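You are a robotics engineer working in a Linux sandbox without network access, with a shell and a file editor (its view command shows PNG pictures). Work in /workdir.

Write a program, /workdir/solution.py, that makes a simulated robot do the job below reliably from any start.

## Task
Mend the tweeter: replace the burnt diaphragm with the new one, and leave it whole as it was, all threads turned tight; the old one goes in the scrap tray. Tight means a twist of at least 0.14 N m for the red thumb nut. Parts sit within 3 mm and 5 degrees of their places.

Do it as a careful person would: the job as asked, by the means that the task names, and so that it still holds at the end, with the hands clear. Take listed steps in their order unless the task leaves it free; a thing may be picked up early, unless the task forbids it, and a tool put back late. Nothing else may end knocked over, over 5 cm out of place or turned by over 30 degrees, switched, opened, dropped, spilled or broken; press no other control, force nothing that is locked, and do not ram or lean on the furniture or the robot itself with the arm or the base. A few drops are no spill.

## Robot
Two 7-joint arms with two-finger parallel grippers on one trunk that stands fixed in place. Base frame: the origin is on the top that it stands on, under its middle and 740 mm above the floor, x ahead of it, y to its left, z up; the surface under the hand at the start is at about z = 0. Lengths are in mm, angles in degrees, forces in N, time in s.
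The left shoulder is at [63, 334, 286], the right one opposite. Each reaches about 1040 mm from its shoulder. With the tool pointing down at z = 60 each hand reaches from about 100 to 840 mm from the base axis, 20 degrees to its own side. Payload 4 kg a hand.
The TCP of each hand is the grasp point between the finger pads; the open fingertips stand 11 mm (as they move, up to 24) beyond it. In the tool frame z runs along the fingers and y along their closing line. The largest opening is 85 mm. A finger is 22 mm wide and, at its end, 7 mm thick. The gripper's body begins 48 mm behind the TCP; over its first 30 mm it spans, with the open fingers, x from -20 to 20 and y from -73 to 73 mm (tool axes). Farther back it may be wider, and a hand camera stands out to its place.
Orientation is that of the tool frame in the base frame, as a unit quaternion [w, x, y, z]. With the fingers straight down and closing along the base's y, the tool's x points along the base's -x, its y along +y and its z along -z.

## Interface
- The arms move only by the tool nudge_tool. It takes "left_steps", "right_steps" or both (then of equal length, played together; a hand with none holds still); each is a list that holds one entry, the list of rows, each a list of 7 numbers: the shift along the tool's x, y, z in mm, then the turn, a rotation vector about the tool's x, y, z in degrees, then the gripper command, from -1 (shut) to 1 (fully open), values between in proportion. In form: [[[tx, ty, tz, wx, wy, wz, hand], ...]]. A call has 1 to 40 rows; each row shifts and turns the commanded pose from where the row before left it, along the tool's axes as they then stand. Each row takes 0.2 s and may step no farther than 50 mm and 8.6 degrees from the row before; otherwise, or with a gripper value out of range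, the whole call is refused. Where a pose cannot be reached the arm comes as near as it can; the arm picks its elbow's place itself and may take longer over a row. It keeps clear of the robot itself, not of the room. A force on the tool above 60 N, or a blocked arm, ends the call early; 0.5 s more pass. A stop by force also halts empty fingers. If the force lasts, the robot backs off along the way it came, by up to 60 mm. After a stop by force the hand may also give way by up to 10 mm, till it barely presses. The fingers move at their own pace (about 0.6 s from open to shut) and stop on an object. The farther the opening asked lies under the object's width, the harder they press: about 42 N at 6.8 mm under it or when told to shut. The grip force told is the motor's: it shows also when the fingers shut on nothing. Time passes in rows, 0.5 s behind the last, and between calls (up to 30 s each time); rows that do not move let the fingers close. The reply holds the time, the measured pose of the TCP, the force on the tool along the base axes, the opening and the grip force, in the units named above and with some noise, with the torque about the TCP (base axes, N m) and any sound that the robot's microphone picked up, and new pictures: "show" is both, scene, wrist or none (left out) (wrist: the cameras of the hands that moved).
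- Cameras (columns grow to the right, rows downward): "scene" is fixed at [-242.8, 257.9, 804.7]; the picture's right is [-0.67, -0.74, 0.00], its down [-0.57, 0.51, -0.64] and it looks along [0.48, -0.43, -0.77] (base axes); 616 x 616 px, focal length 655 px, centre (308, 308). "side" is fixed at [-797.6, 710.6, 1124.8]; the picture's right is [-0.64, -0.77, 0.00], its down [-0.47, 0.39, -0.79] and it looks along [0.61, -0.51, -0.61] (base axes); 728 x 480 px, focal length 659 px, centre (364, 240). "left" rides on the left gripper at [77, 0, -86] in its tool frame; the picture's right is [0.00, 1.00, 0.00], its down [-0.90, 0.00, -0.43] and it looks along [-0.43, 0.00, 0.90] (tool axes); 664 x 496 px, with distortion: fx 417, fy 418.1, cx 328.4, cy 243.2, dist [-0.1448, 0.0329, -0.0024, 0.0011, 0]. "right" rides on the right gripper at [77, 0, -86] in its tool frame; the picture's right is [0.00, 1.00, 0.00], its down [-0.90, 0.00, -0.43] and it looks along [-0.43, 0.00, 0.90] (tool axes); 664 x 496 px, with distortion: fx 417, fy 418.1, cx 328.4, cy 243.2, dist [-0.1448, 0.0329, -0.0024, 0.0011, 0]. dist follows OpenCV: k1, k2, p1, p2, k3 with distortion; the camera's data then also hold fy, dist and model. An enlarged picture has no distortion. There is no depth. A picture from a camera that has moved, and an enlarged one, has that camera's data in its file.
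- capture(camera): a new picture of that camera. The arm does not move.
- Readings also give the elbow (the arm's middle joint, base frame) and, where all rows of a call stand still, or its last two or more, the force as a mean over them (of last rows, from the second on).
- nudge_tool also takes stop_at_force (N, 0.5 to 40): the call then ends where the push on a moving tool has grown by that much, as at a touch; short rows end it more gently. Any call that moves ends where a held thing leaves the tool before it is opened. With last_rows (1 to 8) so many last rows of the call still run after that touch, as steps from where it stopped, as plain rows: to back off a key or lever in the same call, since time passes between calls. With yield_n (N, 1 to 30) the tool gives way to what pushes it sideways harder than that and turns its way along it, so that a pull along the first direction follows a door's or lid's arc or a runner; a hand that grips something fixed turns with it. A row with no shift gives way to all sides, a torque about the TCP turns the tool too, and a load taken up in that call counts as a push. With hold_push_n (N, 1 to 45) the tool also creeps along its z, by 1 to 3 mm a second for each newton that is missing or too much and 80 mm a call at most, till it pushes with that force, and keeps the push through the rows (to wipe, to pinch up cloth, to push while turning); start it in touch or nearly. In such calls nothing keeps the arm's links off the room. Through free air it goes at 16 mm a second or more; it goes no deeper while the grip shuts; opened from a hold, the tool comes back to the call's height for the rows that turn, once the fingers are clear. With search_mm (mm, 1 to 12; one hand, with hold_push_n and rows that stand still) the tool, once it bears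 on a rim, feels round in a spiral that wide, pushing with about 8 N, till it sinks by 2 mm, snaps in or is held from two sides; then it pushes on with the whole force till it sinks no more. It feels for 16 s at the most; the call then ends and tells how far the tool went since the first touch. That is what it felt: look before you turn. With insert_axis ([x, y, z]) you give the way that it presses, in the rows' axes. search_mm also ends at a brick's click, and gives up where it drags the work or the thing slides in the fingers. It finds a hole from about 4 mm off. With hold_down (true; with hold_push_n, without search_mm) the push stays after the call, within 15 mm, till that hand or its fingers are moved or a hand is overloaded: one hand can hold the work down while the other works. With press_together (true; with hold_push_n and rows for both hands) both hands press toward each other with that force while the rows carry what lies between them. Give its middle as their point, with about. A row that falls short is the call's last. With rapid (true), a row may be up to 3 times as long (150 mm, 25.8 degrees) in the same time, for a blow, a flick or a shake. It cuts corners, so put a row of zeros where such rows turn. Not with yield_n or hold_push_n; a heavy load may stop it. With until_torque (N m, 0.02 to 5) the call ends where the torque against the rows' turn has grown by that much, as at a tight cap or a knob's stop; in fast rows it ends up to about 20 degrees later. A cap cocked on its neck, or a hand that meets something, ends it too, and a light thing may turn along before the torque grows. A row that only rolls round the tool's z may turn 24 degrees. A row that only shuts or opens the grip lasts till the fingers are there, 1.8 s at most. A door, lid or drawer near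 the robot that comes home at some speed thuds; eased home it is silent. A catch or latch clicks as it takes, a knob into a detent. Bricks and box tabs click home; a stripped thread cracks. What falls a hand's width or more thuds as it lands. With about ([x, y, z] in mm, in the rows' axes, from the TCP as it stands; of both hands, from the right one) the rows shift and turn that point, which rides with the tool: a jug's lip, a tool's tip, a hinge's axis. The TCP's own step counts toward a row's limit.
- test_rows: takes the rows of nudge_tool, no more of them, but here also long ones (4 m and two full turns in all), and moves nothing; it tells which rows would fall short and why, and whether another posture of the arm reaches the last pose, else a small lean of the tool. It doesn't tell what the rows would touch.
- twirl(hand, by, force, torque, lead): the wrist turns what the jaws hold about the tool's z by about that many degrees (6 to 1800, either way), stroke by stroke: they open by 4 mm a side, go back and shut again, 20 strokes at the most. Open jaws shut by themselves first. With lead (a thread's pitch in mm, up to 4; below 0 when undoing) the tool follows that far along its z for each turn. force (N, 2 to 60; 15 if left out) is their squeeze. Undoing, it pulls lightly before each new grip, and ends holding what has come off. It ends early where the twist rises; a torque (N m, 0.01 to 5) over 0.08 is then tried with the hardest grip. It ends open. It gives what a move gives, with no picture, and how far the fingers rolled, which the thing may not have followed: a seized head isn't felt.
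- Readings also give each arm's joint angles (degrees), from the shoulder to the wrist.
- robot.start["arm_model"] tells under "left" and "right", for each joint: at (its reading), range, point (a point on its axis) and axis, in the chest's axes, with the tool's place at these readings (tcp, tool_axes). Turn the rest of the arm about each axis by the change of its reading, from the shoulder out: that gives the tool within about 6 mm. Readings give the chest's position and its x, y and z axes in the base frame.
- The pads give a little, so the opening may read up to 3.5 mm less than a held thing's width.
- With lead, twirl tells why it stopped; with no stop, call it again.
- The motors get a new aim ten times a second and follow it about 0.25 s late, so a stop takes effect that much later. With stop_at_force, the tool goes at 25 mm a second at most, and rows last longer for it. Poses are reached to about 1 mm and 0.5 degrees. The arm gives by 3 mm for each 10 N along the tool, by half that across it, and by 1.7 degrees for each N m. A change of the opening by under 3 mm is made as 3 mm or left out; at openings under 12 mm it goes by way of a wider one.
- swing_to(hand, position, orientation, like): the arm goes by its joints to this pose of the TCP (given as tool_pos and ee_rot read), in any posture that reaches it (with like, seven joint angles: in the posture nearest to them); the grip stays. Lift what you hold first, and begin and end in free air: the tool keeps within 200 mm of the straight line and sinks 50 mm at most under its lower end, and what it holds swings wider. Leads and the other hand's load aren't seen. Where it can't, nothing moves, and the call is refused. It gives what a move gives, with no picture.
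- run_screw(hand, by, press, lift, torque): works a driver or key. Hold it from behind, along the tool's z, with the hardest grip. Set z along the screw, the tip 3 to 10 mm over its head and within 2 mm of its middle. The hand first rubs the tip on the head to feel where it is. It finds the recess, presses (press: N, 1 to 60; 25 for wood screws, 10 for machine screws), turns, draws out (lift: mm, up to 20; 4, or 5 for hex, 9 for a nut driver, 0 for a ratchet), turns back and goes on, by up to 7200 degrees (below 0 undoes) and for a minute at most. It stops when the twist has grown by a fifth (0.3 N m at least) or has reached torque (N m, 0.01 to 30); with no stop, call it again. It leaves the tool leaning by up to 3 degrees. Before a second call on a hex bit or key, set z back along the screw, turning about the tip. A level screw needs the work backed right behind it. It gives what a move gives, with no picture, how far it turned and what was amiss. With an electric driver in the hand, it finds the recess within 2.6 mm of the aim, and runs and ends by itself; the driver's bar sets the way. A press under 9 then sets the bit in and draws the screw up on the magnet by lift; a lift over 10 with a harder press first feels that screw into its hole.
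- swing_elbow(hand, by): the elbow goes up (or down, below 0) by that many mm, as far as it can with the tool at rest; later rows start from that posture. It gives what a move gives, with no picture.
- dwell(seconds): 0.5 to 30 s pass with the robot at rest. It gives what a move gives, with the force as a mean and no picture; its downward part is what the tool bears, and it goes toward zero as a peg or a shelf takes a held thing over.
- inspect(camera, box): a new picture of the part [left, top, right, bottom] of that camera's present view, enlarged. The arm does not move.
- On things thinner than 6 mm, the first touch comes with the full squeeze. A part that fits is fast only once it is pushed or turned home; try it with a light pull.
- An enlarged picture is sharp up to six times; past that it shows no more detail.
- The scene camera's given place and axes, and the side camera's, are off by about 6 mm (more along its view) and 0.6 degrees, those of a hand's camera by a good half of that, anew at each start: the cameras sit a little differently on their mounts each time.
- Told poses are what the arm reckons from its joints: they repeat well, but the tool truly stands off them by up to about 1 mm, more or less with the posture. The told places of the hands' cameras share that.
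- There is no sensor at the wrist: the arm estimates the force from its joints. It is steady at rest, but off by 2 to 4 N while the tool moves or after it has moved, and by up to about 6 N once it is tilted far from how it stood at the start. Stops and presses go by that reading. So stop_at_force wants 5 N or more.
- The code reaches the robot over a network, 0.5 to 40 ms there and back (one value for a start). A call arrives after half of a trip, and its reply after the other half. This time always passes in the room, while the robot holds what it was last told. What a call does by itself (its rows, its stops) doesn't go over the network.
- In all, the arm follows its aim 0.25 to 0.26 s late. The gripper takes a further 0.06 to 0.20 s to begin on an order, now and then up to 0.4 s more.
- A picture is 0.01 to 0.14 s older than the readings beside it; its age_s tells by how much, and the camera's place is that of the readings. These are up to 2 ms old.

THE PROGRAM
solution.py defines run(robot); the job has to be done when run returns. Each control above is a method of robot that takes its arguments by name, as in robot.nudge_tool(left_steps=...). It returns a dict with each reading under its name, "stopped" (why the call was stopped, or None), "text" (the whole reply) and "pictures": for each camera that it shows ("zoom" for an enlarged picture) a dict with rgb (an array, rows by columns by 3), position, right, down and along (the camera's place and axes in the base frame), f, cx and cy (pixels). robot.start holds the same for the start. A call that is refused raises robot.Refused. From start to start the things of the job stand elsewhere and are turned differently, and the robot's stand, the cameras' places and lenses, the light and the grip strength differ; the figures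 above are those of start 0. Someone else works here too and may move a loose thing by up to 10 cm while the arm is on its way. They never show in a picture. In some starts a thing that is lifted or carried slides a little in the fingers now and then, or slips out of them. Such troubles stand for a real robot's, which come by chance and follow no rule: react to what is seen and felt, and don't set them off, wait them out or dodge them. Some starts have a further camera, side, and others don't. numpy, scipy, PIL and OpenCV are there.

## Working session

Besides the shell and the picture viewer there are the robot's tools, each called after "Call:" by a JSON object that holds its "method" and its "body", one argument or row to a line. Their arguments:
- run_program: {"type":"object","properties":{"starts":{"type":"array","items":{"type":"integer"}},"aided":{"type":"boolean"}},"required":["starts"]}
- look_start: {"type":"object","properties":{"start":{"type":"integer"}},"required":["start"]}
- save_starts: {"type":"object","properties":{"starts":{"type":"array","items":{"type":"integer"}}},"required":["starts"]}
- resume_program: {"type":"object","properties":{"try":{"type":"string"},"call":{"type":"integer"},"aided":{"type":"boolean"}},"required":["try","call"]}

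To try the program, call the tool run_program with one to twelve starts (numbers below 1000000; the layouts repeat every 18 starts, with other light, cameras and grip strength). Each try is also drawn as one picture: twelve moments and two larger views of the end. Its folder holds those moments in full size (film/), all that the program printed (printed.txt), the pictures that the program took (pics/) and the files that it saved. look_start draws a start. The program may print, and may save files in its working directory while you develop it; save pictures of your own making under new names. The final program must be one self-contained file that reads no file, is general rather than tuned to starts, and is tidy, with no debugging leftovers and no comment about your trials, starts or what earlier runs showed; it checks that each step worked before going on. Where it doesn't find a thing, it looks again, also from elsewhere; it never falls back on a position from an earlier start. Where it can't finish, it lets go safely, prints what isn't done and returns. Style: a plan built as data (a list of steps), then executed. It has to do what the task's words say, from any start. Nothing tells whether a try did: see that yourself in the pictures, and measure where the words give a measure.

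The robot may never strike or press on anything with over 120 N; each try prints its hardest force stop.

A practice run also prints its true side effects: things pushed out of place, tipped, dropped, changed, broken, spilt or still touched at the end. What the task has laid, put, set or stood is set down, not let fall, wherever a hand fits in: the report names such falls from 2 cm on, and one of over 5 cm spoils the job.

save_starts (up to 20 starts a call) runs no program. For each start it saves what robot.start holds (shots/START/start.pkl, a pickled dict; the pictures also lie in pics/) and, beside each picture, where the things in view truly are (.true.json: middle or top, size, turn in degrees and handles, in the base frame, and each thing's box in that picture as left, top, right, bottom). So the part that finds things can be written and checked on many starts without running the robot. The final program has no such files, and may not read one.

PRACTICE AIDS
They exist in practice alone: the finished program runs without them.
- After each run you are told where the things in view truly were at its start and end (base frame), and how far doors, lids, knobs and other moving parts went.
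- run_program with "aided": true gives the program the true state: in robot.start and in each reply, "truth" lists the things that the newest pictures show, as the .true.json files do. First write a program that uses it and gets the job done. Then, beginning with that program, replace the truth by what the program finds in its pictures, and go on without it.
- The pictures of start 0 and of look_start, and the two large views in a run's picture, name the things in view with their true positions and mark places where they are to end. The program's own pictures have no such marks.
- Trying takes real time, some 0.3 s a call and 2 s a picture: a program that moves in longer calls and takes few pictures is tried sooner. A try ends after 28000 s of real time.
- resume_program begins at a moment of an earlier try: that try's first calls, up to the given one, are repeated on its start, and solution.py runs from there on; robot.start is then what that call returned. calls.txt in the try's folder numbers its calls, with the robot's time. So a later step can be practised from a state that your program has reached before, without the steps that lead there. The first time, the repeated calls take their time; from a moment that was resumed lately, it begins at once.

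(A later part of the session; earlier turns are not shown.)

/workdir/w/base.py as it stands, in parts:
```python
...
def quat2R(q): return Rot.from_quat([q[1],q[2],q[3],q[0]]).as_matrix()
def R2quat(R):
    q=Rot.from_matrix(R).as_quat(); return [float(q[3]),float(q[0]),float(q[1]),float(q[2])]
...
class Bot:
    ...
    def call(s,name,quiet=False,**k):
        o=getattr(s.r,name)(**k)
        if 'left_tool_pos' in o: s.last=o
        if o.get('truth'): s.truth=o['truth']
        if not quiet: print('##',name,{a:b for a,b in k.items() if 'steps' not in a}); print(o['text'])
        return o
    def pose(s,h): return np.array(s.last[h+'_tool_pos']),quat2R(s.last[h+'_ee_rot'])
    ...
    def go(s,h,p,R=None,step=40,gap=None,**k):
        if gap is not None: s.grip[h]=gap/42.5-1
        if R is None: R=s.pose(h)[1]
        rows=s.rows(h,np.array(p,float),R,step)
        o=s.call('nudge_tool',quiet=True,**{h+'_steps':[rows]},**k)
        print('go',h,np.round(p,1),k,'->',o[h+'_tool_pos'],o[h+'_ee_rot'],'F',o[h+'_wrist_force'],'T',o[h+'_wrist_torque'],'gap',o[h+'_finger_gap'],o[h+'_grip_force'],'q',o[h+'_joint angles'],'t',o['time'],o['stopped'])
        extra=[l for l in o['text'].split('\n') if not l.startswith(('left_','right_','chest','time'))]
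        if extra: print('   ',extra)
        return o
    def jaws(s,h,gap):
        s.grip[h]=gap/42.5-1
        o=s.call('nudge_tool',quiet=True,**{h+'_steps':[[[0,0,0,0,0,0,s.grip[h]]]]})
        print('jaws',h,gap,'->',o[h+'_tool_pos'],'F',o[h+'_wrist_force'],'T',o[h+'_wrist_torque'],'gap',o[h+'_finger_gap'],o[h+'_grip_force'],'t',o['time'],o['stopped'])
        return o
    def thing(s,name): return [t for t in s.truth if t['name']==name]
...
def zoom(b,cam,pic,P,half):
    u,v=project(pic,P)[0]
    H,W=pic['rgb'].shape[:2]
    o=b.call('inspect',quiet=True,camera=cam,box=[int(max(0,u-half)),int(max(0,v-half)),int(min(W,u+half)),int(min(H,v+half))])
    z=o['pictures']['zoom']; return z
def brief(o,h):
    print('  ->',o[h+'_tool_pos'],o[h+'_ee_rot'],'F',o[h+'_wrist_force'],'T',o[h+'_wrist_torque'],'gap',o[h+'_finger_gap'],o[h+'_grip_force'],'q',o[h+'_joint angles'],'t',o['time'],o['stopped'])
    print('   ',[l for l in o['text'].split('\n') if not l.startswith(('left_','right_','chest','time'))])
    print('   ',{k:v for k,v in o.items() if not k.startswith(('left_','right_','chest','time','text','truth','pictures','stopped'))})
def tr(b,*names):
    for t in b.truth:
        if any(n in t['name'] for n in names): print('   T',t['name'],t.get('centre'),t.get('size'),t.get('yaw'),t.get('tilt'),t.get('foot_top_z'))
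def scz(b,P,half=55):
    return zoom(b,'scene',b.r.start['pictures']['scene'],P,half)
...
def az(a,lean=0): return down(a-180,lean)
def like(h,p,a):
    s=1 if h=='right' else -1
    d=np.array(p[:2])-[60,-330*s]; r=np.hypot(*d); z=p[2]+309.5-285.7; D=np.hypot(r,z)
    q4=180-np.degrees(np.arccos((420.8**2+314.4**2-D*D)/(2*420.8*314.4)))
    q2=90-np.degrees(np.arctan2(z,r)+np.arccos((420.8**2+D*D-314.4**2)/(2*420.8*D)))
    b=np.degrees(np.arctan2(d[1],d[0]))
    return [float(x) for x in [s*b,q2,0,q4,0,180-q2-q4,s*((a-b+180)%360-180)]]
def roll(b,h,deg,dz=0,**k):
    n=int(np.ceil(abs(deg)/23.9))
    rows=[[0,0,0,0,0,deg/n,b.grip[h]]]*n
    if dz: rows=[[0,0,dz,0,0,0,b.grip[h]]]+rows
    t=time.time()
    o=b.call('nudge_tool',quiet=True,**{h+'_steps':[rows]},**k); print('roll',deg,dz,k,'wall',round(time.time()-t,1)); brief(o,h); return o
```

Call:
{"method": "run_program", "body": {
  "starts": [1,3,17],
  "aided": true
}}

```text
start 1: the program ran to its end; ended at 41 s after 15 calls; force stops 0; side effects: none; picture: runs/004_start1/film.png
truly, at the start (base frame, mm): tweeter magnet middle [371.0, -168.0, 43.0], turned -30.0 degrees; new diaphragm middle [605.0, -75.0, 18.0], turned -95.0 degrees; tweeter cover middle [371.0, -168.0, 75.0], turned -30.0 degrees; red thumb nut middle [414.0, -192.0, 85.0], turned -30.0 degrees; red thumb nut middle [329.0, -143.0, 85.0], turned -30.0 degrees; scrap tray top [136.0, -124.0, 4.0], turned -17.0 degrees; tweeter leaflet middle [355.0, 141.0, 133.0], turned 15.0 degrees; spares board middle [574.0, -109.0, 4.0], turned -3.0 degrees
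truly, at the end (base frame, mm): tweeter magnet middle [371.0, -168.0, 43.0], turned -30.0 degrees; new diaphragm middle [605.0, -75.0, 18.0], turned -95.0 degrees; tweeter cover middle [371.0, -168.0, 75.0], turned -30.0 degrees; red thumb nut middle [414.0, -192.0, 87.0], turned -111.0 degrees; red thumb nut middle [329.0, -143.0, 85.0], turned -30.0 degrees; scrap tray top [136.0, -124.0, 4.0], turned -17.0 degrees; spares board middle [574.0, -109.0, 4.0], turned -3.0 degrees; cable reeler supply drum middle [170.0, 630.0, 290.0], turned to 0.0 degrees (shut 0.0, open 360.0); scrap tray middle [136.0, -124.0, 15.0], turned -17.0 degrees; cable reeler crank middle [606.0, 630.0, 302.0], turned to 0.0 degrees (shut 0.0, open 360.0); tweeter leaflet middle [355.0, 141.0, 133.0], turned 15.0 degrees
truly, parts that move: cable reeler supply drum turns from 0 (shut) to 360 (open) degrees: 0 at the start, 0 to 0 on the way, 0 at the end; cable reeler crank turns from 0 (shut) to 360 (open) degrees: 0 at the start, 0 to 0 on the way, 0 at the end
0 0 {} wall 16.3
  -> [413.3, -192.3, 106.3] [0.004, -0.011, 1.0, -0.002] F [1.3, -2.4, -0.2] T [0.14, -0.12, 0.02] gap 21.1 18.4 q [-24.7, 57.4, -81.1, 114.5, 62.7, 70.2, 98.8] t 23.5 None
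    ["right joints allow a turn about the tool's z of: [360.0, -90.0]"]
    {"right joints allow a turn about the tool's z of": [360.0, -90.0]}
   T tweeter magnet [371.0, -168.0, 43.0] [122.0, 122.0, 86.0] -30.0 0 [0.0, 86.0]
   T red thumb nut [414.0, -192.0, 86.0] [22.0, 22.0, 13.0] -74.0 0 [79.0, 92.0]
   T red thumb nut [329.0, -143.0, 85.0] [22.0, 22.0, 13.0] -30.0 0 [78.0, 91.0]
jaws right 30 -> [412.6, -190.6, 106.0] F [0.1, 0.5, -0.1] T [0.03, -0.12, 0.0] gap 30.7 0.0 t 24.4 None
roll 320 -0.9 {} wall 5.4
  -> [413.3, -191.1, 107.1] [0.0, -0.351, 0.936, -0.003] F [0.2, -0.1, 0.1] T [0.04, -0.1, 0.01] gap 30.7 0.1 q [70.9, 52.4, 82.8, 117.4, -57.6, 68.1, -101.3] t 29.2 None
    ["right joints allow a turn about the tool's z of: [80.0, -360.0]"]
    {"right joints allow a turn about the tool's z of": [80.0, -360.0]}
jaws right 16 -> [414.0, -192.0, 107.0] F [2.5, -1.8, 0.2] T [-0.09, -0.07, -0.1] gap 22.1 20.1 t 30.2 None
roll -320 0 {} wall 17.1
  -> [413.7, -192.4, 107.4] [0.001, -0.008, 1.0, -0.003] F [1.0, -1.6, 0.9] T [-0.03, 0.03, -0.17] gap 21.6 19.4 q [-24.0, 54.0, -77.4, 114.1, 59.7, 66.7, 101.4] t 35.0 None
    ["right joints allow a turn about the tool's z of: [360.0, -80.0]"]
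    {"right joints allow a turn about the tool's z of": [360.0, -80.0]}
   T tweeter magnet [371.0, -168.0, 43.0] [122.0, 122.0, 86.0] -30.0 0 [0.0, 86.0]
   T red thumb nut [414.0, -192.0, 87.0] [22.0, 22.0, 13.0] -111.0 0 [80.0, 93.0]
   T red thumb nut [329.0, -143.0, 85.0] [22.0, 22.0, 13.0] -30.0 0 [78.0, 91.0]
jaws right 30 -> [413.0, -191.0, 106.8] F [-0.5, 0.2, -0.2] T [0.08, -0.1, -0.05] gap 30.1 0.1 t 35.9 None
roll 320 -0.9 {} wall 6.5
  -> [413.1, -190.5, 107.9] [0.0, -0.349, 0.937, -0.002] F [0.0, 0.9, -0.3] T [0.1, -0.08, -0.03] gap 30.1 0.0 q [71.1, 53.1, 83.8, 117.3, -58.0, 69.2, -101.0] t 40.7 None
    ["right joints allow a turn about the tool's z of: [80.0, -360.0]"]
    {"right joints allow a turn about the tool's z of": [80.0, -360.0]}
wall 73.81329488754272
## capture {'camera': 'right'}
taken
wall 76.05140161514282
   T tweeter magnet [371.0, -168.0, 43.0] [122.0, 122.0, 86.0] -30.0 0 [0.0, 86.0]
   T red thumb nut [414.0, -192.0, 87.0] [22.0, 22.0, 13.0] -111.0 0 [80.0, 93.0]
   T red thumb nut [329.0, -143.0, 85.0] [22.0, 22.0, 13.0] -30.0 0 [78.0, 91.0]

start 3: the program ran to its end; ended at 45 s after 15 calls; force stops 0; side effects: none; picture: runs/004_start3/film.png
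truly, at the start (base frame, mm): tweeter magnet middle [409.0, -186.0, 43.0], turned 9.0 degrees; new diaphragm middle [568.0, -106.0, 18.0], turned -143.0 degrees; tweeter cover middle [409.0, -186.0, 75.0], turned 9.0 degrees; red thumb nut middle [458.0, -179.0, 85.0], turned 9.0 degrees; red thumb nut middle [361.0, -194.0, 85.0], turned 9.0 degrees; scrap tray top [146.0, -101.0, 4.0], turned 10.0 degrees; tweeter leaflet middle [338.0, 135.0, 133.0], turned 1.0 degrees; spares board middle [623.0, -132.0, 4.0], turned 5.0 degrees; teal t-shirt middle [882.0, 30.0, 48.0], its own corners (two of the hem, then the upper outer ends) [[788.0, 22.0, 7.0], [892.0, 49.0, 6.0], [801.0, -99.0, 16.0], [813.0, 90.0, 5.0]], the middle of its top edge [992.0, -2.0, 9.0], 12% lying open
truly, at the end (base frame, mm): tweeter magnet middle [409.0, -186.0, 43.0], turned 9.0 degrees; new diaphragm middle [568.0, -106.0, 18.0], turned -143.0 degrees; tweeter cover middle [409.0, -186.0, 75.0], turned 9.0 degrees; red thumb nut middle [458.0, -179.0, 87.0], turned -77.0 degrees; red thumb nut middle [361.0, -194.0, 85.0], turned 9.0 degrees; scrap tray top [146.0, -101.0, 4.0], turned 10.0 degrees; spares board middle [623.0, -132.0, 4.0], turned 5.0 degrees; cable reeler supply drum middle [170.0, 630.0, 290.0], turned to 0.0 degrees (shut 0.0, open 360.0); cable reeler crank middle [606.0, 630.0, 302.0], turned to 0.0 degrees (shut 0.0, open 360.0); tweeter leaflet middle [338.0, 135.0, 133.0], turned 1.0 degrees; scrap tray middle [146.0, -101.0, 15.0], turned 10.0 degrees; beige shorts middle [883.0, -250.0, 30.0], its own corners (two of the hem, then the upper outer ends) [[838.0, -241.0, 5.0], [848.0, -373.0, 5.0], [952.0, -370.0, 9.0], [977.0, -221.0, 6.0]], the middle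 of its top edge [904.0, -328.0, 5.0], 18% lying open; blue shorts middle [893.0, -248.0, 90.0], its own corners (two of the hem, then the upper outer ends) [[849.0, -228.0, 67.0], [866.0, -376.0, 25.0], [962.0, -358.0, 33.0], [969.0, -214.0, 24.0]], the middle of its top edge [905.0, -315.0, 40.0], 18% lying open
truly, parts that move: cable reeler supply drum turns from 0 (shut) to 360 (open) degrees: 0 at the start, 0 to 0 on the way, 0 at the end; cable reeler crank turns from 0 (shut) to 360 (open) degrees: 0 at the start, 0 to 0 on the way, 0 at the end
.6 t 21.0 None
roll -320 0 {} wall 17.5
  -> [459.2, -179.0, 108.5] [0.003, -0.012, 1.0, 0.002] F [1.6, 2.6, 3.5] T [-0.12, -0.09, -0.09] gap 21.1 18.1 q [-21.3, 56.2, -75.0, 105.6, 59.5, 68.8, 107.3] t 25.7 None
    ["right joints allow a turn about the tool's z of: [360.0, -80.0]"]
    {"right joints allow a turn about the tool's z of": [360.0, -80.0]}
   T tweeter magnet [409.0, -186.0, 43.0] [122.0, 122.0, 86.0] 9.0 0 [0.0, 86.0]
   T red thumb nut [458.0, -179.0, 86.0] [22.0, 22.0, 13.0] -43.0 0 [79.0, 92.0]
   T red thumb nut [361.0, -194.0, 85.0] [22.0, 22.0, 13.0] 9.0 0 [78.0, 91.0]
jaws right 30 -> [459.2, -179.0, 108.4] F [0.1, 0.1, -0.3] T [0.08, 0.01, -0.07] gap 30.8 0.0 t 27.1 None
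roll 320 -0.9 {} wall 5.5
  -> [457.4, -177.7, 107.3] [0.002, -0.349, 0.937, 0.0] F [-0.8, 0.1, -1.5] T [0.09, 0.16, -0.01] gap 30.8 0.1 q [64.9, 50.4, 74.1, 108.9, -54.3, 65.8, -108.7] t 32.0 None
    ["right joints allow a turn about the tool's z of: [80.0, -360.0]"]
    {"right joints allow a turn about the tool's z of": [80.0, -360.0]}
jaws right 16 -> [457.8, -177.9, 107.5] F [0.3, 1.1, -1.0] T [0.3, 0.14, 0.05] gap 21.4 19.0 t 33.6 None
roll -320 0 {} wall 19.5
  -> [459.9, -178.7, 109.6] [0.006, -0.01, 1.0, 0.0] F [3.2, -2.5, 1.2] T [0.14, 0.1, -0.19] gap 21.4 18.7 q [-19.7, 51.8, -69.5, 105.7, 55.5, 64.2, 110.3] t 38.5 None
    ["right joints allow a turn about the tool's z of: [360.0, -80.0]"]
    {"right joints allow a turn about the tool's z of": [360.0, -80.0]}
   T tweeter magnet [409.0, -186.0, 43.0] [122.0, 122.0, 86.0] 9.0 0 [0.0, 86.0]
   T red thumb nut [458.0, -179.0, 87.0] [22.0, 22.0, 13.0] -76.0 0 [80.0, 93.0]
   T red thumb nut [361.0, -194.0, 85.0] [22.0, 22.0, 13.0] 9.0 0 [78.0, 91.0]
jaws right 30 -> [459.9, -178.6, 109.6] F [1.2, -0.1, -1.8] T [0.17, 0.16, -0.23] gap 30.8 0.1 t 39.8 None
roll 320 -0.9 {} wall 6.5
  -> [457.9, -178.7, 108.9] [0.0, -0.348, 0.938, 0.0] F [1.2, -0.8, -0.7] T [0.22, 0.25, -0.08] gap 30.8 0.0 q [64.7, 50.2, 74.0, 108.6, -53.9, 66.1, -109.1] t 44.8 None
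    ["right joints allow a turn about the tool's z of: [80.0, -360.0]"]
    {"right joints allow a turn about the tool's z of": [80.0, -360.0]}
wall 87.67041873931885
## capture {'camera': 'right'}
taken
wall 89.79627013206482
   T tweeter magnet [409.0, -186.0, 43.0] [122.0, 122.0, 86.0] 9.0 0 [0.0, 86.0]
   T red thumb nut [458.0, -179.0, 87.0] [22.0, 22.0, 13.0] -77.0 0 [80.0, 93.0]
   T red thumb nut [361.0, -194.0, 85.0] [22.0, 22.0, 13.0] 9.0 0 [78.0, 91.0]

start 17: the program ran to its end; ended at 43 s after 15 calls; force stops 0; side effects: none; picture: runs/004_start17/film.png
truly, at the start (base frame, mm): tweeter magnet middle [423.0, -221.0, 43.0], turned -34.0 degrees; new diaphragm middle [638.0, -52.0, 18.0], turned 48.0 degrees; tweeter cover middle [423.0, -221.0, 75.0], turned -34.0 degrees; red thumb nut middle [463.0, -249.0, 85.0], turned -34.0 degrees; red thumb nut middle [382.0, -194.0, 85.0], turned -34.0 degrees; scrap tray top [232.0, -82.0, 4.0], turned -5.0 degrees; tweeter leaflet middle [459.0, 172.0, 133.0], turned 14.0 degrees; scrap tray middle [232.0, -82.0, 15.0], turned -5.0 degrees; spares board middle [680.0, -97.0, 4.0], turned -5.0 degrees
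truly, at the end (base frame, mm): tweeter magnet middle [423.0, -221.0, 43.0], turned -34.0 degrees; new diaphragm middle [638.0, -52.0, 18.0], turned 48.0 degrees; tweeter cover middle [423.0, -221.0, 75.0], turned -34.0 degrees; red thumb nut middle [463.0, -249.0, 87.0], turned -114.0 degrees; red thumb nut middle [382.0, -194.0, 85.0], turned -34.0 degrees; scrap tray top [232.0, -82.0, 4.0], turned -5.0 degrees; cable reeler supply drum middle [220.0, 630.0, 290.0], turned to 0.0 degrees (shut 0.0, open 360.0); spares board middle [680.0, -97.0, 4.0], turned -5.0 degrees; scrap tray middle [232.0, -82.0, 15.0], turned -5.0 degrees; cable reeler crank middle [656.0, 630.0, 302.0], turned to 0.0 degrees (shut 0.0, open 360.0); tweeter leaflet middle [459.0, 172.0, 133.0], turned 14.0 degrees
truly, parts that move: cable reeler supply drum turns from 0 (shut) to 360 (open) degrees: 0 at the start, 0 to 0 on the way, 0 at the end; cable reeler crank turns from 0 (shut) to 360 (open) degrees: 0 at the start, 0 to 0 on the way, 0 at the end
0 0 {} wall 18.1
  -> [462.6, -248.7, 107.3] [0.0, -0.011, 1.0, 0.0] F [-2.1, 4.5, 3.2] T [-0.55, 0.07, -0.04] gap 21.1 32.2 q [-31.5, 55.1, -75.1, 108.3, 59.0, 67.6, 115.5] t 25.5 None
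    ["right joints allow a turn about the tool's z of: [360.0, -70.0]"]
    {"right joints allow a turn about the tool's z of": [360.0, -70.0]}
   T tweeter magnet [423.0, -221.0, 43.0] [122.0, 122.0, 86.0] -34.0 0 [0.0, 86.0]
   T red thumb nut [463.0, -249.0, 86.0] [22.0, 22.0, 13.0] -74.0 0 [79.0, 92.0]
   T red thumb nut [383.0, -194.0, 85.0] [22.0, 22.0, 13.0] -34.0 0 [78.0, 91.0]
jaws right 30 -> [462.5, -248.7, 106.1] F [-2.4, 2.7, 2.2] T [-0.25, -0.21, -0.02] gap 30.4 0.0 t 26.4 None
roll 320 -0.9 {} wall 5.9
  -> [463.0, -248.1, 107.3] [-0.002, -0.349, 0.937, -0.001] F [-0.1, 1.3, -1.0] T [0.02, 0.07, 0.07] gap 30.4 0.1 q [57.8, 53.5, 79.9, 111.3, -57.4, 69.6, -95.2] t 31.5 None
    ["right joints allow a turn about the tool's z of: [90.0, -360.0]"]
    {"right joints allow a turn about the tool's z of": [90.0, -360.0]}
jaws right 16 -> [463.8, -248.7, 107.2] F [1.5, 1.2, -0.7] T [-0.36, -0.03, 0.13] gap 22.1 40.8 t 32.8 None
roll -320 0 {} wall 19.0
  -> [463.3, -249.0, 108.2] [0.001, -0.011, 1.0, 0.0] F [-2.3, 0.9, 2.3] T [-0.29, -0.09, 0.17] gap 22.1 40.0 q [-31.6, 55.3, -75.4, 108.2, 59.2, 68.0, 115.3] t 37.5 None
    ["right joints allow a turn about the tool's z of: [360.0, -70.0]"]
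    {"right joints allow a turn about the tool's z of": [360.0, -70.0]}
   T tweeter magnet [423.0, -221.0, 43.0] [122.0, 122.0, 86.0] -34.0 0 [0.0, 86.0]
   T red thumb nut [463.0, -249.0, 87.0] [22.0, 22.0, 13.0] -114.0 0 [80.0, 93.0]
   T red thumb nut [383.0, -194.0, 85.0] [22.0, 22.0, 13.0] -34.0 0 [78.0, 91.0]
jaws right 30 -> [463.5, -248.7, 106.9] F [-1.5, 1.2, 0.9] T [-0.18, -0.15, 0.18] gap 30.8 0.2 t 38.5 None
roll 320 -0.9 {} wall 6.4
  -> [463.2, -248.4, 108.5] [0.001, -0.349, 0.937, -0.002] F [-1.3, 1.2, 0.1] T [-0.04, -0.2, 0.14] gap 30.8 0.1 q [57.6, 51.9, 78.2, 111.4, -56.1, 67.8, -96.1] t 43.4 None
    ["right joints allow a turn about the tool's z of: [90.0, -360.0]"]
    {"right joints allow a turn about the tool's z of": [90.0, -360.0]}
wall 86.25055885314941
## capture {'camera': 'right'}
taken
wall 88.40450263023376
   T tweeter magnet [423.0, -221.0, 43.0] [122.0, 122.0, 86.0] -34.0 0 [0.0, 86.0]
   T red thumb nut [463.0, -249.0, 87.0] [22.0, 22.0, 13.0] -114.0 0 [80.0, 93.0]
   T red thumb nut [382.0, -194.0, 85.0] [22.0, 22.0, 13.0] -34.0 0 [78.0, 91.0]
```

```bash
cd /workdir; ls -lad --time-style=full-iso runs/*/*.py runs/*/film.png; cat runs/004*/printed.txt
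```

```text
-rw-r--r-- 1 agent agent  899246 1970-01-01 00:00:00.000000000 +0000 runs/002_start1/film.png
-rw-r--r-- 1 agent agent    4253 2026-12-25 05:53:30.615421611 +0000 runs/002_start1/solution.py
-rw-r--r-- 1 agent agent  946332 1970-01-01 00:00:00.000000000 +0000 runs/003_start1/film.png
-rw-r--r-- 1 agent agent    4600 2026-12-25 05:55:32.615932829 +0000 runs/003_start1/solution.py
-rw-r--r-- 1 agent agent 1041445 1970-01-01 00:00:00.000000000 +0000 runs/004_start1/film.png
-rw-r--r-- 1 agent agent    5444 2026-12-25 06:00:27.252696585 +0000 runs/004_start1/solution.py
-rw-r--r-- 1 agent agent 1053787 1970-01-01 00:00:00.000000000 +0000 runs/004_start17/film.png
-rw-r--r-- 1 agent agent    5444 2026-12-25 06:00:28.829375973 +0000 runs/004_start17/solution.py
-rw-r--r-- 1 agent agent 1084319 1970-01-01 00:00:00.000000000 +0000 runs/004_start3/film.png
-rw-r--r-- 1 agent agent    5444 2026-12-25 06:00:27.509237712 +0000 runs/004_start3/solution.py
go left [460 200 420] {} -> [459.6, 200.4, 419.8] [0.0, 0.001, 1.0, -0.001] F [-1.4, -2.4, 0.1] T [0.31, -0.29, 0.06] gap 85.1 0.1 q [7.0, 15.6, -15.7, 68.1, 4.1, 96.7, 158.5] t 1.9 None
    ["left joints allow a turn about the tool's z of: [20.0, -350.0]"]
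go left [380 450 400] {} -> [379.7, 449.8, 400.4] [0.002, 0.172, 0.985, 0.001] F [-1.4, -2.0, -1.7] T [0.3, -0.29, 0.05] gap 85.1 0.1 q [-76.5, 37.8, -108.1, 84.3, 37.4, 105.3, 175.4] t 4.8 None
    ["left joints allow a turn about the tool's z of: [10.0, -360.0]"]
wall 4.375427007675171
  -> [400.0, -199.8, 260.0] [0.0, 0.983, 0.182, 0.0] F [-0.3, 0.0, -0.3] T [0.14, -0.22, -0.15] gap 85.1 0.0 q [23.1, 10.6, 2.8, 103.8, -0.5, 65.7, 0.9] t 12.2 None
    []
    {}
wall 10.511199474334717
go right [ 414. -192.  140.] {} -> [414.1, -192.0, 140.1] [0.0, 0.983, 0.182, 0.0] F [0.2, -0.3, -0.7] T [-0.05, -0.02, -0.02] gap 33.6 0.1 q [20.5, 22.5, -0.8, 113.3, 0.5, 44.3, -0.6] t 13.5 None
    ["right joints allow a turn about the tool's z of: [240.0, -240.0]"]
roll 160 0 {} wall 2.7
  -> [414.8, -192.6, 140.5] [0.002, -0.348, 0.938, 0.0] F [-0.1, -0.7, 1.0] T [0.19, -0.1, -0.07] gap 33.6 0.0 q [72.7, 56.1, 93.6, 115.1, -57.7, 78.9, -99.0] t 16.1 None
    ["right joints allow a turn about the tool's z of: [90.0, -360.0]"]
    {"right joints allow a turn about the tool's z of": [90.0, -360.0]}
go right [ 414.  -192.   106.5] {'stop_at_force': 8} -> [413.2, -191.5, 105.8] [0.0, -0.35, 0.937, 0.003] F [0.2, 0.2, -0.5] T [0.0, -0.05, 0.17] gap 33.6 0.1 q [71.1, 58.6, 89.3, 117.5, -61.9, 75.8, -96.5] t 18.0 None
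    ["right joints allow a turn about the tool's z of: [90.0, -360.0]"]
wall 17.307565927505493
jaws right 16 -> [413.8, -192.3, 105.9] F [1.0, -1.9, -0.5] T [-0.07, 0.02, 0.08] gap 21.6 18.9 t 18.9 None
roll -320 0 {} wall 16.3
  -> [413.3, -192.3, 106.3] [0.004, -0.011, 1.0, -0.002] F [1.3, -2.4, -0.2] T [0.14, -0.12, 0.02] gap 21.1 18.4 q [-24.7, 57.4, -81.1, 114.5, 62.7, 70.2, 98.8] t 23.5 None
    ["right joints allow a turn about the tool's z of: [360.0, -90.0]"]
    {"right joints allow a turn about the tool's z of": [360.0, -90.0]}
   T tweeter magnet [371.0, -168.0, 43.0] [122.0, 122.0, 86.0] -30.0 0 [0.0, 86.0]
   T red thumb nut [414.0, -192.0, 86.0] [22.0, 22.0, 13.0] -74.0 0 [79.0, 92.0]
   T red thumb nut [329.0, -143.0, 85.0] [22.0, 22.0, 13.0] -30.0 0 [78.0, 91.0]
jaws right 30 -> [412.6, -190.6, 106.0] F [0.1, 0.5, -0.1] T [0.03, -0.12, 0.0] gap 30.7 0.0 t 24.4 None
roll 320 -0.9 {} wall 5.4
  -> [413.3, -191.1, 107.1] [0.0, -0.351, 0.936, -0.003] F [0.2, -0.1, 0.1] T [0.04, -0.1, 0.01] gap 30.7 0.1 q [70.9, 52.4, 82.8, 117.4, -57.6, 68.1, -101.3] t 29.2 None
    ["right joints allow a turn about the tool's z of: [80.0, -360.0]"]
    {"right joints allow a turn about the tool's z of": [80.0, -360.0]}
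jaws right 16 -> [414.0, -192.0, 107.0] F [2.5, -1.8, 0.2] T [-0.09, -0.07, -0.1] gap 22.1 20.1 t 30.2 None
roll -320 0 {} wall 17.1
  -> [413.7, -192.4, 107.4] [0.001, -0.008, 1.0, -0.003] F [1.0, -1.6, 0.9] T [-0.03, 0.03, -0.17] gap 21.6 19.4 q [-24.0, 54.0, -77.4, 114.1, 59.7, 66.7, 101.4] t 35.0 None
    ["right joints allow a turn about the tool's z of: [360.0, -80.0]"]
    {"right joints allow a turn about the tool's z of": [360.0, -80.0]}
   T tweeter magnet [371.0, -168.0, 43.0] [122.0, 122.0, 86.0] -30.0 0 [0.0, 86.0]
   T red thumb nut [414.0, -192.0, 87.0] [22.0, 22.0, 13.0] -111.0 0 [80.0, 93.0]
   T red thumb nut [329.0, -143.0, 85.0] [22.0, 22.0, 13.0] -30.0 0 [78.0, 91.0]
jaws right 30 -> [413.0, -191.0, 106.8] F [-0.5, 0.2, -0.2] T [0.08, -0.1, -0.05] gap 30.1 0.1 t 35.9 None
roll 320 -0.9 {} wall 6.5
  -> [413.1, -190.5, 107.9] [0.0, -0.349, 0.937, -0.002] F [0.0, 0.9, -0.3] T [0.1, -0.08, -0.03] gap 30.1 0.0 q [71.1, 53.1, 83.8, 117.3, -58.0, 69.2, -101.0] t 40.7 None
    ["right joints allow a turn about the tool's z of: [80.0, -360.0]"]
    {"right joints allow a turn about the tool's z of": [80.0, -360.0]}
wall 73.81329488754272
## capture {'camera': 'right'}
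taken
wall 76.05140161514282
   T tweeter magnet [371.0, -168.0, 43.0] [122.0, 122.0, 86.0] -30.0 0 [0.0, 86.0]
   T red thumb nut [414.0, -192.0, 87.0] [22.0, 22.0, 13.0] -111.0 0 [80.0, 93.0]
   T red thumb nut [329.0, -143.0, 85.0] [22.0, 22.0, 13.0] -30.0 0 [78.0, 91.0]
go left [460 200 420] {} -> [459.5, 201.2, 420.4] [0.001, 0.0, 1.0, -0.001] F [0.6, -1.0, 0.5] T [0.03, 0.19, 0.22] gap 85.2 0.0 q [23.0, 14.6, 7.7, 68.7, -2.0, 96.7, 164.2] t 2.1 None
    ["left joints allow a turn about the tool's z of: [10.0, -360.0]"]
go left [380 450 400] {} -> [379.5, 450.6, 400.0] [0.001, 0.174, 0.985, -0.002] F [1.2, 0.5, 0.0] T [-0.03, 0.29, 0.13] gap 85.2 0.1 q [-76.4, 38.2, -108.2, 84.2, 37.4, 105.5, 175.5] t 5.4 None
    ["left joints allow a turn about the tool's z of: [10.0, -360.0]"]
wall 5.367008924484253
  -> [400.0, -200.0, 260.1] [0.003, 0.983, 0.181, 0.0] F [-0.1, 1.1, 0.7] T [-0.15, -0.04, 0.19] gap 85.2 0.2 q [20.3, 10.7, -0.8, 103.6, 0.4, 65.8, -0.4] t 13.7 None
    []
    {}
wall 15.643648862838745
go right [ 463. -249.  140.] {} -> [462.9, -248.4, 139.3] [0.0, 0.983, 0.181, -0.001] F [-2.2, 1.8, 1.4] T [-0.09, -0.11, 0.2] gap 34.0 0.0 q [12.1, 25.8, 1.1, 107.6, -0.7, 46.7, 10.3] t 15.2 None
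    ["right joints allow a turn about the tool's z of: [250.0, -230.0]"]
roll 160 0 {} wall 3.2
  -> [463.2, -248.2, 139.7] [-0.001, -0.347, 0.938, -0.001] F [-1.7, 0.8, 1.6] T [-0.09, -0.05, 0.15] gap 34.0 0.1 q [60.0, 55.6, 88.8, 109.2, -57.3, 78.3, -94.0] t 17.9 None
    ["right joints allow a turn about the tool's z of: [90.0, -360.0]"]
    {"right joints allow a turn about the tool's z of": [90.0, -360.0]}
go right [ 463.  -249.   106.5] {'stop_at_force': 8} -> [462.8, -248.9, 106.6] [-0.001, -0.35, 0.937, 0.002] F [-1.5, 3.1, 1.6] T [-0.27, -0.23, 0.06] gap 34.0 0.0 q [58.5, 57.9, 85.0, 111.4, -60.9, 75.0, -91.5] t 19.7 None
    ["right joints allow a turn about the tool's z of: [90.0, -360.0]"]
wall 22.83798909187317
jaws right 16 -> [463.0, -249.3, 106.6] F [-1.3, 3.2, 1.5] T [-0.31, -0.16, 0.08] gap 21.1 32.0 t 20.9 None
roll -320 0 {} wall 18.1
  -> [462.6, -248.7, 107.3] [0.0, -0.011, 1.0, 0.0] F [-2.1, 4.5, 3.2] T [-0.55, 0.07, -0.04] gap 21.1 32.2 q [-31.5, 55.1, -75.1, 108.3, 59.0, 67.6, 115.5] t 25.5 None
    ["right joints allow a turn about the tool's z of: [360.0, -70.0]"]
    {"right joints allow a turn about the tool's z of": [360.0, -70.0]}
   T tweeter magnet [423.0, -221.0, 43.0] [122.0, 122.0, 86.0] -34.0 0 [0.0, 86.0]
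   T red thumb nut [463.0, -249.0, 86.0] [22.0, 22.0, 13.0] -74.0 0 [79.0, 92.0]
   T red thumb nut [383.0, -194.0, 85.0] [22.0, 22.0, 13.0] -34.0 0 [78.0, 91.0]
jaws right 30 -> [462.5, -248.7, 106.1] F [-2.4, 2.7, 2.2] T [-0.25, -0.21, -0.02] gap 30.4 0.0 t 26.4 None
roll 320 -0.9 {} wall 5.9
  -> [463.0, -248.1, 107.3] [-0.002, -0.349, 0.937, -0.001] F [-0.1, 1.3, -1.0] T [0.02, 0.07, 0.07] gap 30.4 0.1 q [57.8, 53.5, 79.9, 111.3, -57.4, 69.6, -95.2] t 31.5 None
    ["right joints allow a turn about the tool's z of: [90.0, -360.0]"]
    {"right joints allow a turn about the tool's z of": [90.0, -360.0]}
jaws right 16 -> [463.8, -248.7, 107.2] F [1.5, 1.2, -0.7] T [-0.36, -0.03, 0.13] gap 22.1 40.8 t 32.8 None
roll -320 0 {} wall 19.0
  -> [463.3, -249.0, 108.2] [0.001, -0.011, 1.0, 0.0] F [-2.3, 0.9, 2.3] T [-0.29, -0.09, 0.17] gap 22.1 40.0 q [-31.6, 55.3, -75.4, 108.2, 59.2, 68.0, 115.3] t 37.5 None
    ["right joints allow a turn about the tool's z of: [360.0, -70.0]"]
    {"right joints allow a turn about the tool's z of": [360.0, -70.0]}
   T tweeter magnet [423.0, -221.0, 43.0] [122.0, 122.0, 86.0] -34.0 0 [0.0, 86.0]
   T red thumb nut [463.0, -249.0, 87.0] [22.0, 22.0, 13.0] -114.0 0 [80.0, 93.0]
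   T red thumb nut [383.0, -194.0, 85.0] [22.0, 22.0, 13.0] -34.0 0 [78.0, 91.0]
jaws right 30 -> [463.5, -248.7, 106.9] F [-1.5, 1.2, 0.9] T [-0.18, -0.15, 0.18] gap 30.8 0.2 t 38.5 None
roll 320 -0.9 {} wall 6.4
  -> [463.2, -248.4, 108.5] [0.001, -0.349, 0.937, -0.002] F [-1.3, 1.2, 0.1] T [-0.04, -0.2, 0.14] gap 30.8 0.1 q [57.6, 51.9, 78.2, 111.4, -56.1, 67.8, -96.1] t 43.4 None
    ["right joints allow a turn about the tool's z of: [90.0, -360.0]"]
    {"right joints allow a turn about the tool's z of": [90.0, -360.0]}
wall 86.25055885314941
## capture {'camera': 'right'}
taken
wall 88.40450263023376
   T tweeter magnet [423.0, -221.0, 43.0] [122.0, 122.0, 86.0] -34.0 0 [0.0, 86.0]
   T red thumb nut [463.0, -249.0, 87.0] [22.0, 22.0, 13.0] -114.0 0 [80.0, 93.0]
   T red thumb nut [382.0, -194.0, 85.0] [22.0, 22.0, 13.0] -34.0 0 [78.0, 91.0]
go left [460 200 420] {} -> [459.1, 201.2, 420.3] [0.001, 0.0, 1.0, -0.001] F [0.7, 0.8, 0.8] T [0.03, 0.16, -0.1] gap 85.0 0.1 q [5.8, 15.7, -17.3, 68.1, 4.6, 96.8, 158.1] t 1.9 None
    ["left joints allow a turn about the tool's z of: [20.0, -350.0]"]
go left [380 450 400] {} -> [381.0, 448.3, 400.6] [-0.002, 0.172, 0.985, 0.0] F [-2.6, 2.1, -0.1] T [-0.1, -0.3, -0.12] gap 85.0 0.0 q [-75.5, 37.8, -107.4, 83.8, 37.3, 105.7, 175.2] t 5.4 None
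    ["left joints allow a turn about the tool's z of: [10.0, -360.0]"]
wall 5.197847366333008
  -> [400.2, -199.8, 259.8] [0.0, 0.983, 0.183, -0.001] F [1.1, 1.3, -1.5] T [0.14, 0.12, -0.19] gap 85.0 0.0 q [22.1, 10.7, 1.7, 103.7, -0.4, 65.7, 0.8] t 13.4 None
    []
    {}
wall 14.535686492919922
go right [ 458. -179.  140.] {} -> [458.3, -179.6, 140.4] [-0.002, 0.983, 0.183, 0.0] F [0.8, -0.3, -1.7] T [0.16, 0.19, -0.11] gap 34.3 0.0 q [20.3, 27.2, -0.1, 104.8, -0.1, 48.0, 0.8] t 14.7 None
    ["right joints allow a turn about the tool's z of: [240.0, -240.0]"]
roll 160 0 {} wall 3.0
  -> [458.2, -179.7, 140.1] [0.001, -0.348, 0.938, 0.0] F [-1.3, -2.3, -2.0] T [0.61, -0.04, -0.07] gap 34.3 0.1 q [67.8, 55.7, 87.2, 106.7, -57.5, 78.5, -104.7] t 17.5 None
    ["right joints allow a turn about the tool's z of: [80.0, -360.0]"]
    {"right joints allow a turn about the tool's z of": [80.0, -360.0]}
go right [ 458.  -179.   106.5] {'stop_at_force': 8} -> [457.9, -179.0, 106.6] [0.001, -0.349, 0.937, 0.001] F [-1.1, -0.1, -1.0] T [0.08, -0.07, -0.08] gap 34.3 0.1 q [66.7, 58.1, 83.7, 108.8, -61.0, 75.2, -102.7] t 19.4 None
    ["right joints allow a turn about the tool's z of: [80.0, -360.0]"]
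wall 21.26152205467224
jaws right 16 -> [457.3, -178.3, 106.6] F [-2.3, 1.6, -1.0] T [0.19, 0.11, -0.18] gap 21.8 19.6 t 21.0 None
roll -320 0 {} wall 17.5
  -> [459.2, -179.0, 108.5] [0.003, -0.012, 1.0, 0.002] F [1.6, 2.6, 3.5] T [-0.12, -0.09, -0.09] gap 21.1 18.1 q [-21.3, 56.2, -75.0, 105.6, 59.5, 68.8, 107.3] t 25.7 None
    ["right joints allow a turn about the tool's z of: [360.0, -80.0]"]
    {"right joints allow a turn about the tool's z of": [360.0, -80.0]}
   T tweeter magnet [409.0, -186.0, 43.0] [122.0, 122.0, 86.0] 9.0 0 [0.0, 86.0]
   T red thumb nut [458.0, -179.0, 86.0] [22.0, 22.0, 13.0] -43.0 0 [79.0, 92.0]
   T red thumb nut [361.0, -194.0, 85.0] [22.0, 22.0, 13.0] 9.0 0 [78.0, 91.0]
jaws right 30 -> [459.2, -179.0, 108.4] F [0.1, 0.1, -0.3] T [0.08, 0.01, -0.07] gap 30.8 0.0 t 27.1 None
roll 320 -0.9 {} wall 5.5
  -> [457.4, -177.7, 107.3] [0.002, -0.349, 0.937, 0.0] F [-0.8, 0.1, -1.5] T [0.09, 0.16, -0.01] gap 30.8 0.1 q [64.9, 50.4, 74.1, 108.9, -54.3, 65.8, -108.7] t 32.0 None
    ["right joints allow a turn about the tool's z of: [80.0, -360.0]"]
    {"right joints allow a turn about the tool's z of": [80.0, -360.0]}
jaws right 16 -> [457.8, -177.9, 107.5] F [0.3, 1.1, -1.0] T [0.3, 0.14, 0.05] gap 21.4 19.0 t 33.6 None
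roll -320 0 {} wall 19.5
  -> [459.9, -178.7, 109.6] [0.006, -0.01, 1.0, 0.0] F [3.2, -2.5, 1.2] T [0.14, 0.1, -0.19] gap 21.4 18.7 q [-19.7, 51.8, -69.5, 105.7, 55.5, 64.2, 110.3] t 38.5 None
    ["right joints allow a turn about the tool's z of: [360.0, -80.0]"]
    {"right joints allow a turn about the tool's z of": [360.0, -80.0]}
   T tweeter magnet [409.0, -186.0, 43.0] [122.0, 122.0, 86.0] 9.0 0 [0.0, 86.0]
   T red thumb nut [458.0, -179.0, 87.0] [22.0, 22.0, 13.0] -76.0 0 [80.0, 93.0]
   T red thumb nut [361.0, -194.0, 85.0] [22.0, 22.0, 13.0] 9.0 0 [78.0, 91.0]
jaws right 30 -> [459.9, -178.6, 109.6] F [1.2, -0.1, -1.8] T [0.17, 0.16, -0.23] gap 30.8 0.1 t 39.8 None
roll 320 -0.9 {} wall 6.5
  -> [457.9, -178.7, 108.9] [0.0, -0.348, 0.938, 0.0] F [1.2, -0.8, -0.7] T [0.22, 0.25, -0.08] gap 30.8 0.0 q [64.7, 50.2, 74.0, 108.6, -53.9, 66.1, -109.1] t 44.8 None
    ["right joints allow a turn about the tool's z of: [80.0, -360.0]"]
    {"right joints allow a turn about the tool's z of": [80.0, -360.0]}
wall 87.67041873931885
## capture {'camera': 'right'}
taken
wall 89.79627013206482
   T tweeter magnet [409.0, -186.0, 43.0] [122.0, 122.0, 86.0] 9.0 0 [0.0, 86.0]
   T red thumb nut [458.0, -179.0, 87.0] [22.0, 22.0, 13.0] -77.0 0 [80.0, 93.0]
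   T red thumb nut [361.0, -194.0, 85.0] [22.0, 22.0, 13.0] 9.0 0 [78.0, 91.0]
```

```bash
cd /workdir; python3 - <<'EOF'
s=open('w/base.py').read()
a=s.index("        print('go',h"); e=s.index("        return o",a)
s=s[:a]+"        brief(o,h,'go '+str(np.round(p,1))+str(k))\n"+s[e:]
a=s.index("        print('jaws'"); e=s.index("        return o",a)
s=s[:a]+"        brief(o,h,'jaws %s'%gap)\n"+s[e:]
a=s.index("def brief"); e=s.index("def tr(")
s=s[:a]+'''def brief(o,h,tag=''):
    R=quat2R(o[h+'_ee_rot']); q=o[h+'_joint angles']
    x=[l for l in o['text'].split('\\n') if not l.startswith(('left_','right_','chest','time')) and 'allow a turn' not in l]
    print(tag,'->',o[h+'_tool_pos'],'az %.1f'%np.degrees(np.arctan2(R[1,0],R[0,0])),'F',o[h+'_wrist_force'],'Tz',o[h+'_wrist_torque'][2],'gap',o[h+'_finger_gap'],o[h+'_grip_force'],'q3,7',q[2],q[6],'t',o['time'],o['stopped'] or '',x or '')
'''+s[e:]
s=s.replace("print('roll',deg,dz,k,'wall',round(time.time()-t,1)); brief(o,h)","brief(o,h,'roll %d %s %s'%(deg,dz,k or ''))")
open('w/base.py','w').write(s)
EOF
cat w/base.py > solution.py; cat >> solution.py <<'EOF'
def run(robot):
    b=Bot(robot); h='right'; t0=time.time()
    m=np.array(b.thing('tweeter magnet')[0]['centre']); yaw=b.thing('tweeter magnet')[0]['yaw']
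    mode={371:0,409:1,423:2}[int(m[0])]
    u=np.array([np.cos(np.radians(yaw)),np.sin(np.radians(yaw)),0])
    nuts=[m+48.7*u,m-48.7*u]
    p=[330,420,450]
    o=b.call('swing_to',quiet=True,hand='left',position=p,orientation=R2quat(az(60)),like=like('left',p,60)); brief(o,'left')
    p=[400,-200,260]
    o=b.call('swing_to',quiet=True,hand=h,position=p,orientation=R2quat(az(21)),like=like(h,p,21)); brief(o,h)
    for k,n in enumerate(nuts):
        b.go(h,[n[0],n[1],140],az(21),gap=34)
        roll(b,h,120)
        b.go(h,[n[0],n[1],106.0],step=10,stop_at_force=8)
        z=106.0
        for i in range(16):
            if mode==2 and i==5:
                o=b.call('twirl',quiet=True,hand=h,by=-1800,force=20,lead=-1); brief(o,h,'twirl'); tr(b,'nut'); b.grip[h]=-1
                break
            b.jaws(h,15)
            roll(b,h,-240); z+=240/360
            if i>=3:
                p=b.pose(h)[0]
                b.go(h,[p[0],p[1],z+2.5])
                o=b.call('dwell',quiet=True,seconds=0.5); brief(o,h,'dwell')
            tr(b,'nut')
            nz=max(t['centre'][2] for t in b.thing('red thumb nut'))
            if i>=3 and nz>z-106+85+1.5: break
            b.jaws(h,30)
            b.go(h,[n[0],n[1],z])
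            roll(b,h,240)
        b.go(h,[n[0],n[1],z+6],step=3,stop_at_force=8); tr(b,'nut')
        b.go(h,[n[0],n[1],140],az(60),show='wrist')
        pic=b.last['pictures'][h]
        zoom(b,h,pic,b.pose(h)[0]-[0,0,20],70)
        scz(b,n+[0,0,50],30)
        s=[m[0]+60-70*k,m[1]-140]
        b.go(h,[*s,140],az(21)); b.go(h,[*s,40]); b.go(h,[*s,22],step=3,stop_at_force=5); b.jaws(h,40); b.go(h,[*s,140],show='wrist'); tr(b,'nut')
        print('wall',time.time()-t0)
    b.go(h,[m[0],m[1],160],az(yaw+90),gap=45,show='wrist')
    b.go(h,[m[0],m[1],106.5],step=10,stop_at_force=8,show='wrist')
    b.jaws(h,10)
    b.go(h,[m[0],m[1],160],step=5,stop_at_force=15,show='wrist'); scz(b,m+[0,0,50],70); tr(b,'')
    s=[m[0]-80,m[1]-220]
    b.go(h,[*s,160]); b.go(h,[*s,65]); b.go(h,[*s,45],step=3,stop_at_force=5); b.jaws(h,85); b.go(h,[*s,160],show='wrist')
    o=b.go(h,[m[0],m[1],160],show='wrist'); zoom(b,h,o['pictures'][h],m+[0,0,20],130); scz(b,m+[0,0,20],45)
    o=b.go(h,[m[0],m[1],110],show='wrist'); tr(b,'')
    print('wall',time.time()-t0)
EOF
```

```text
(no output)
```

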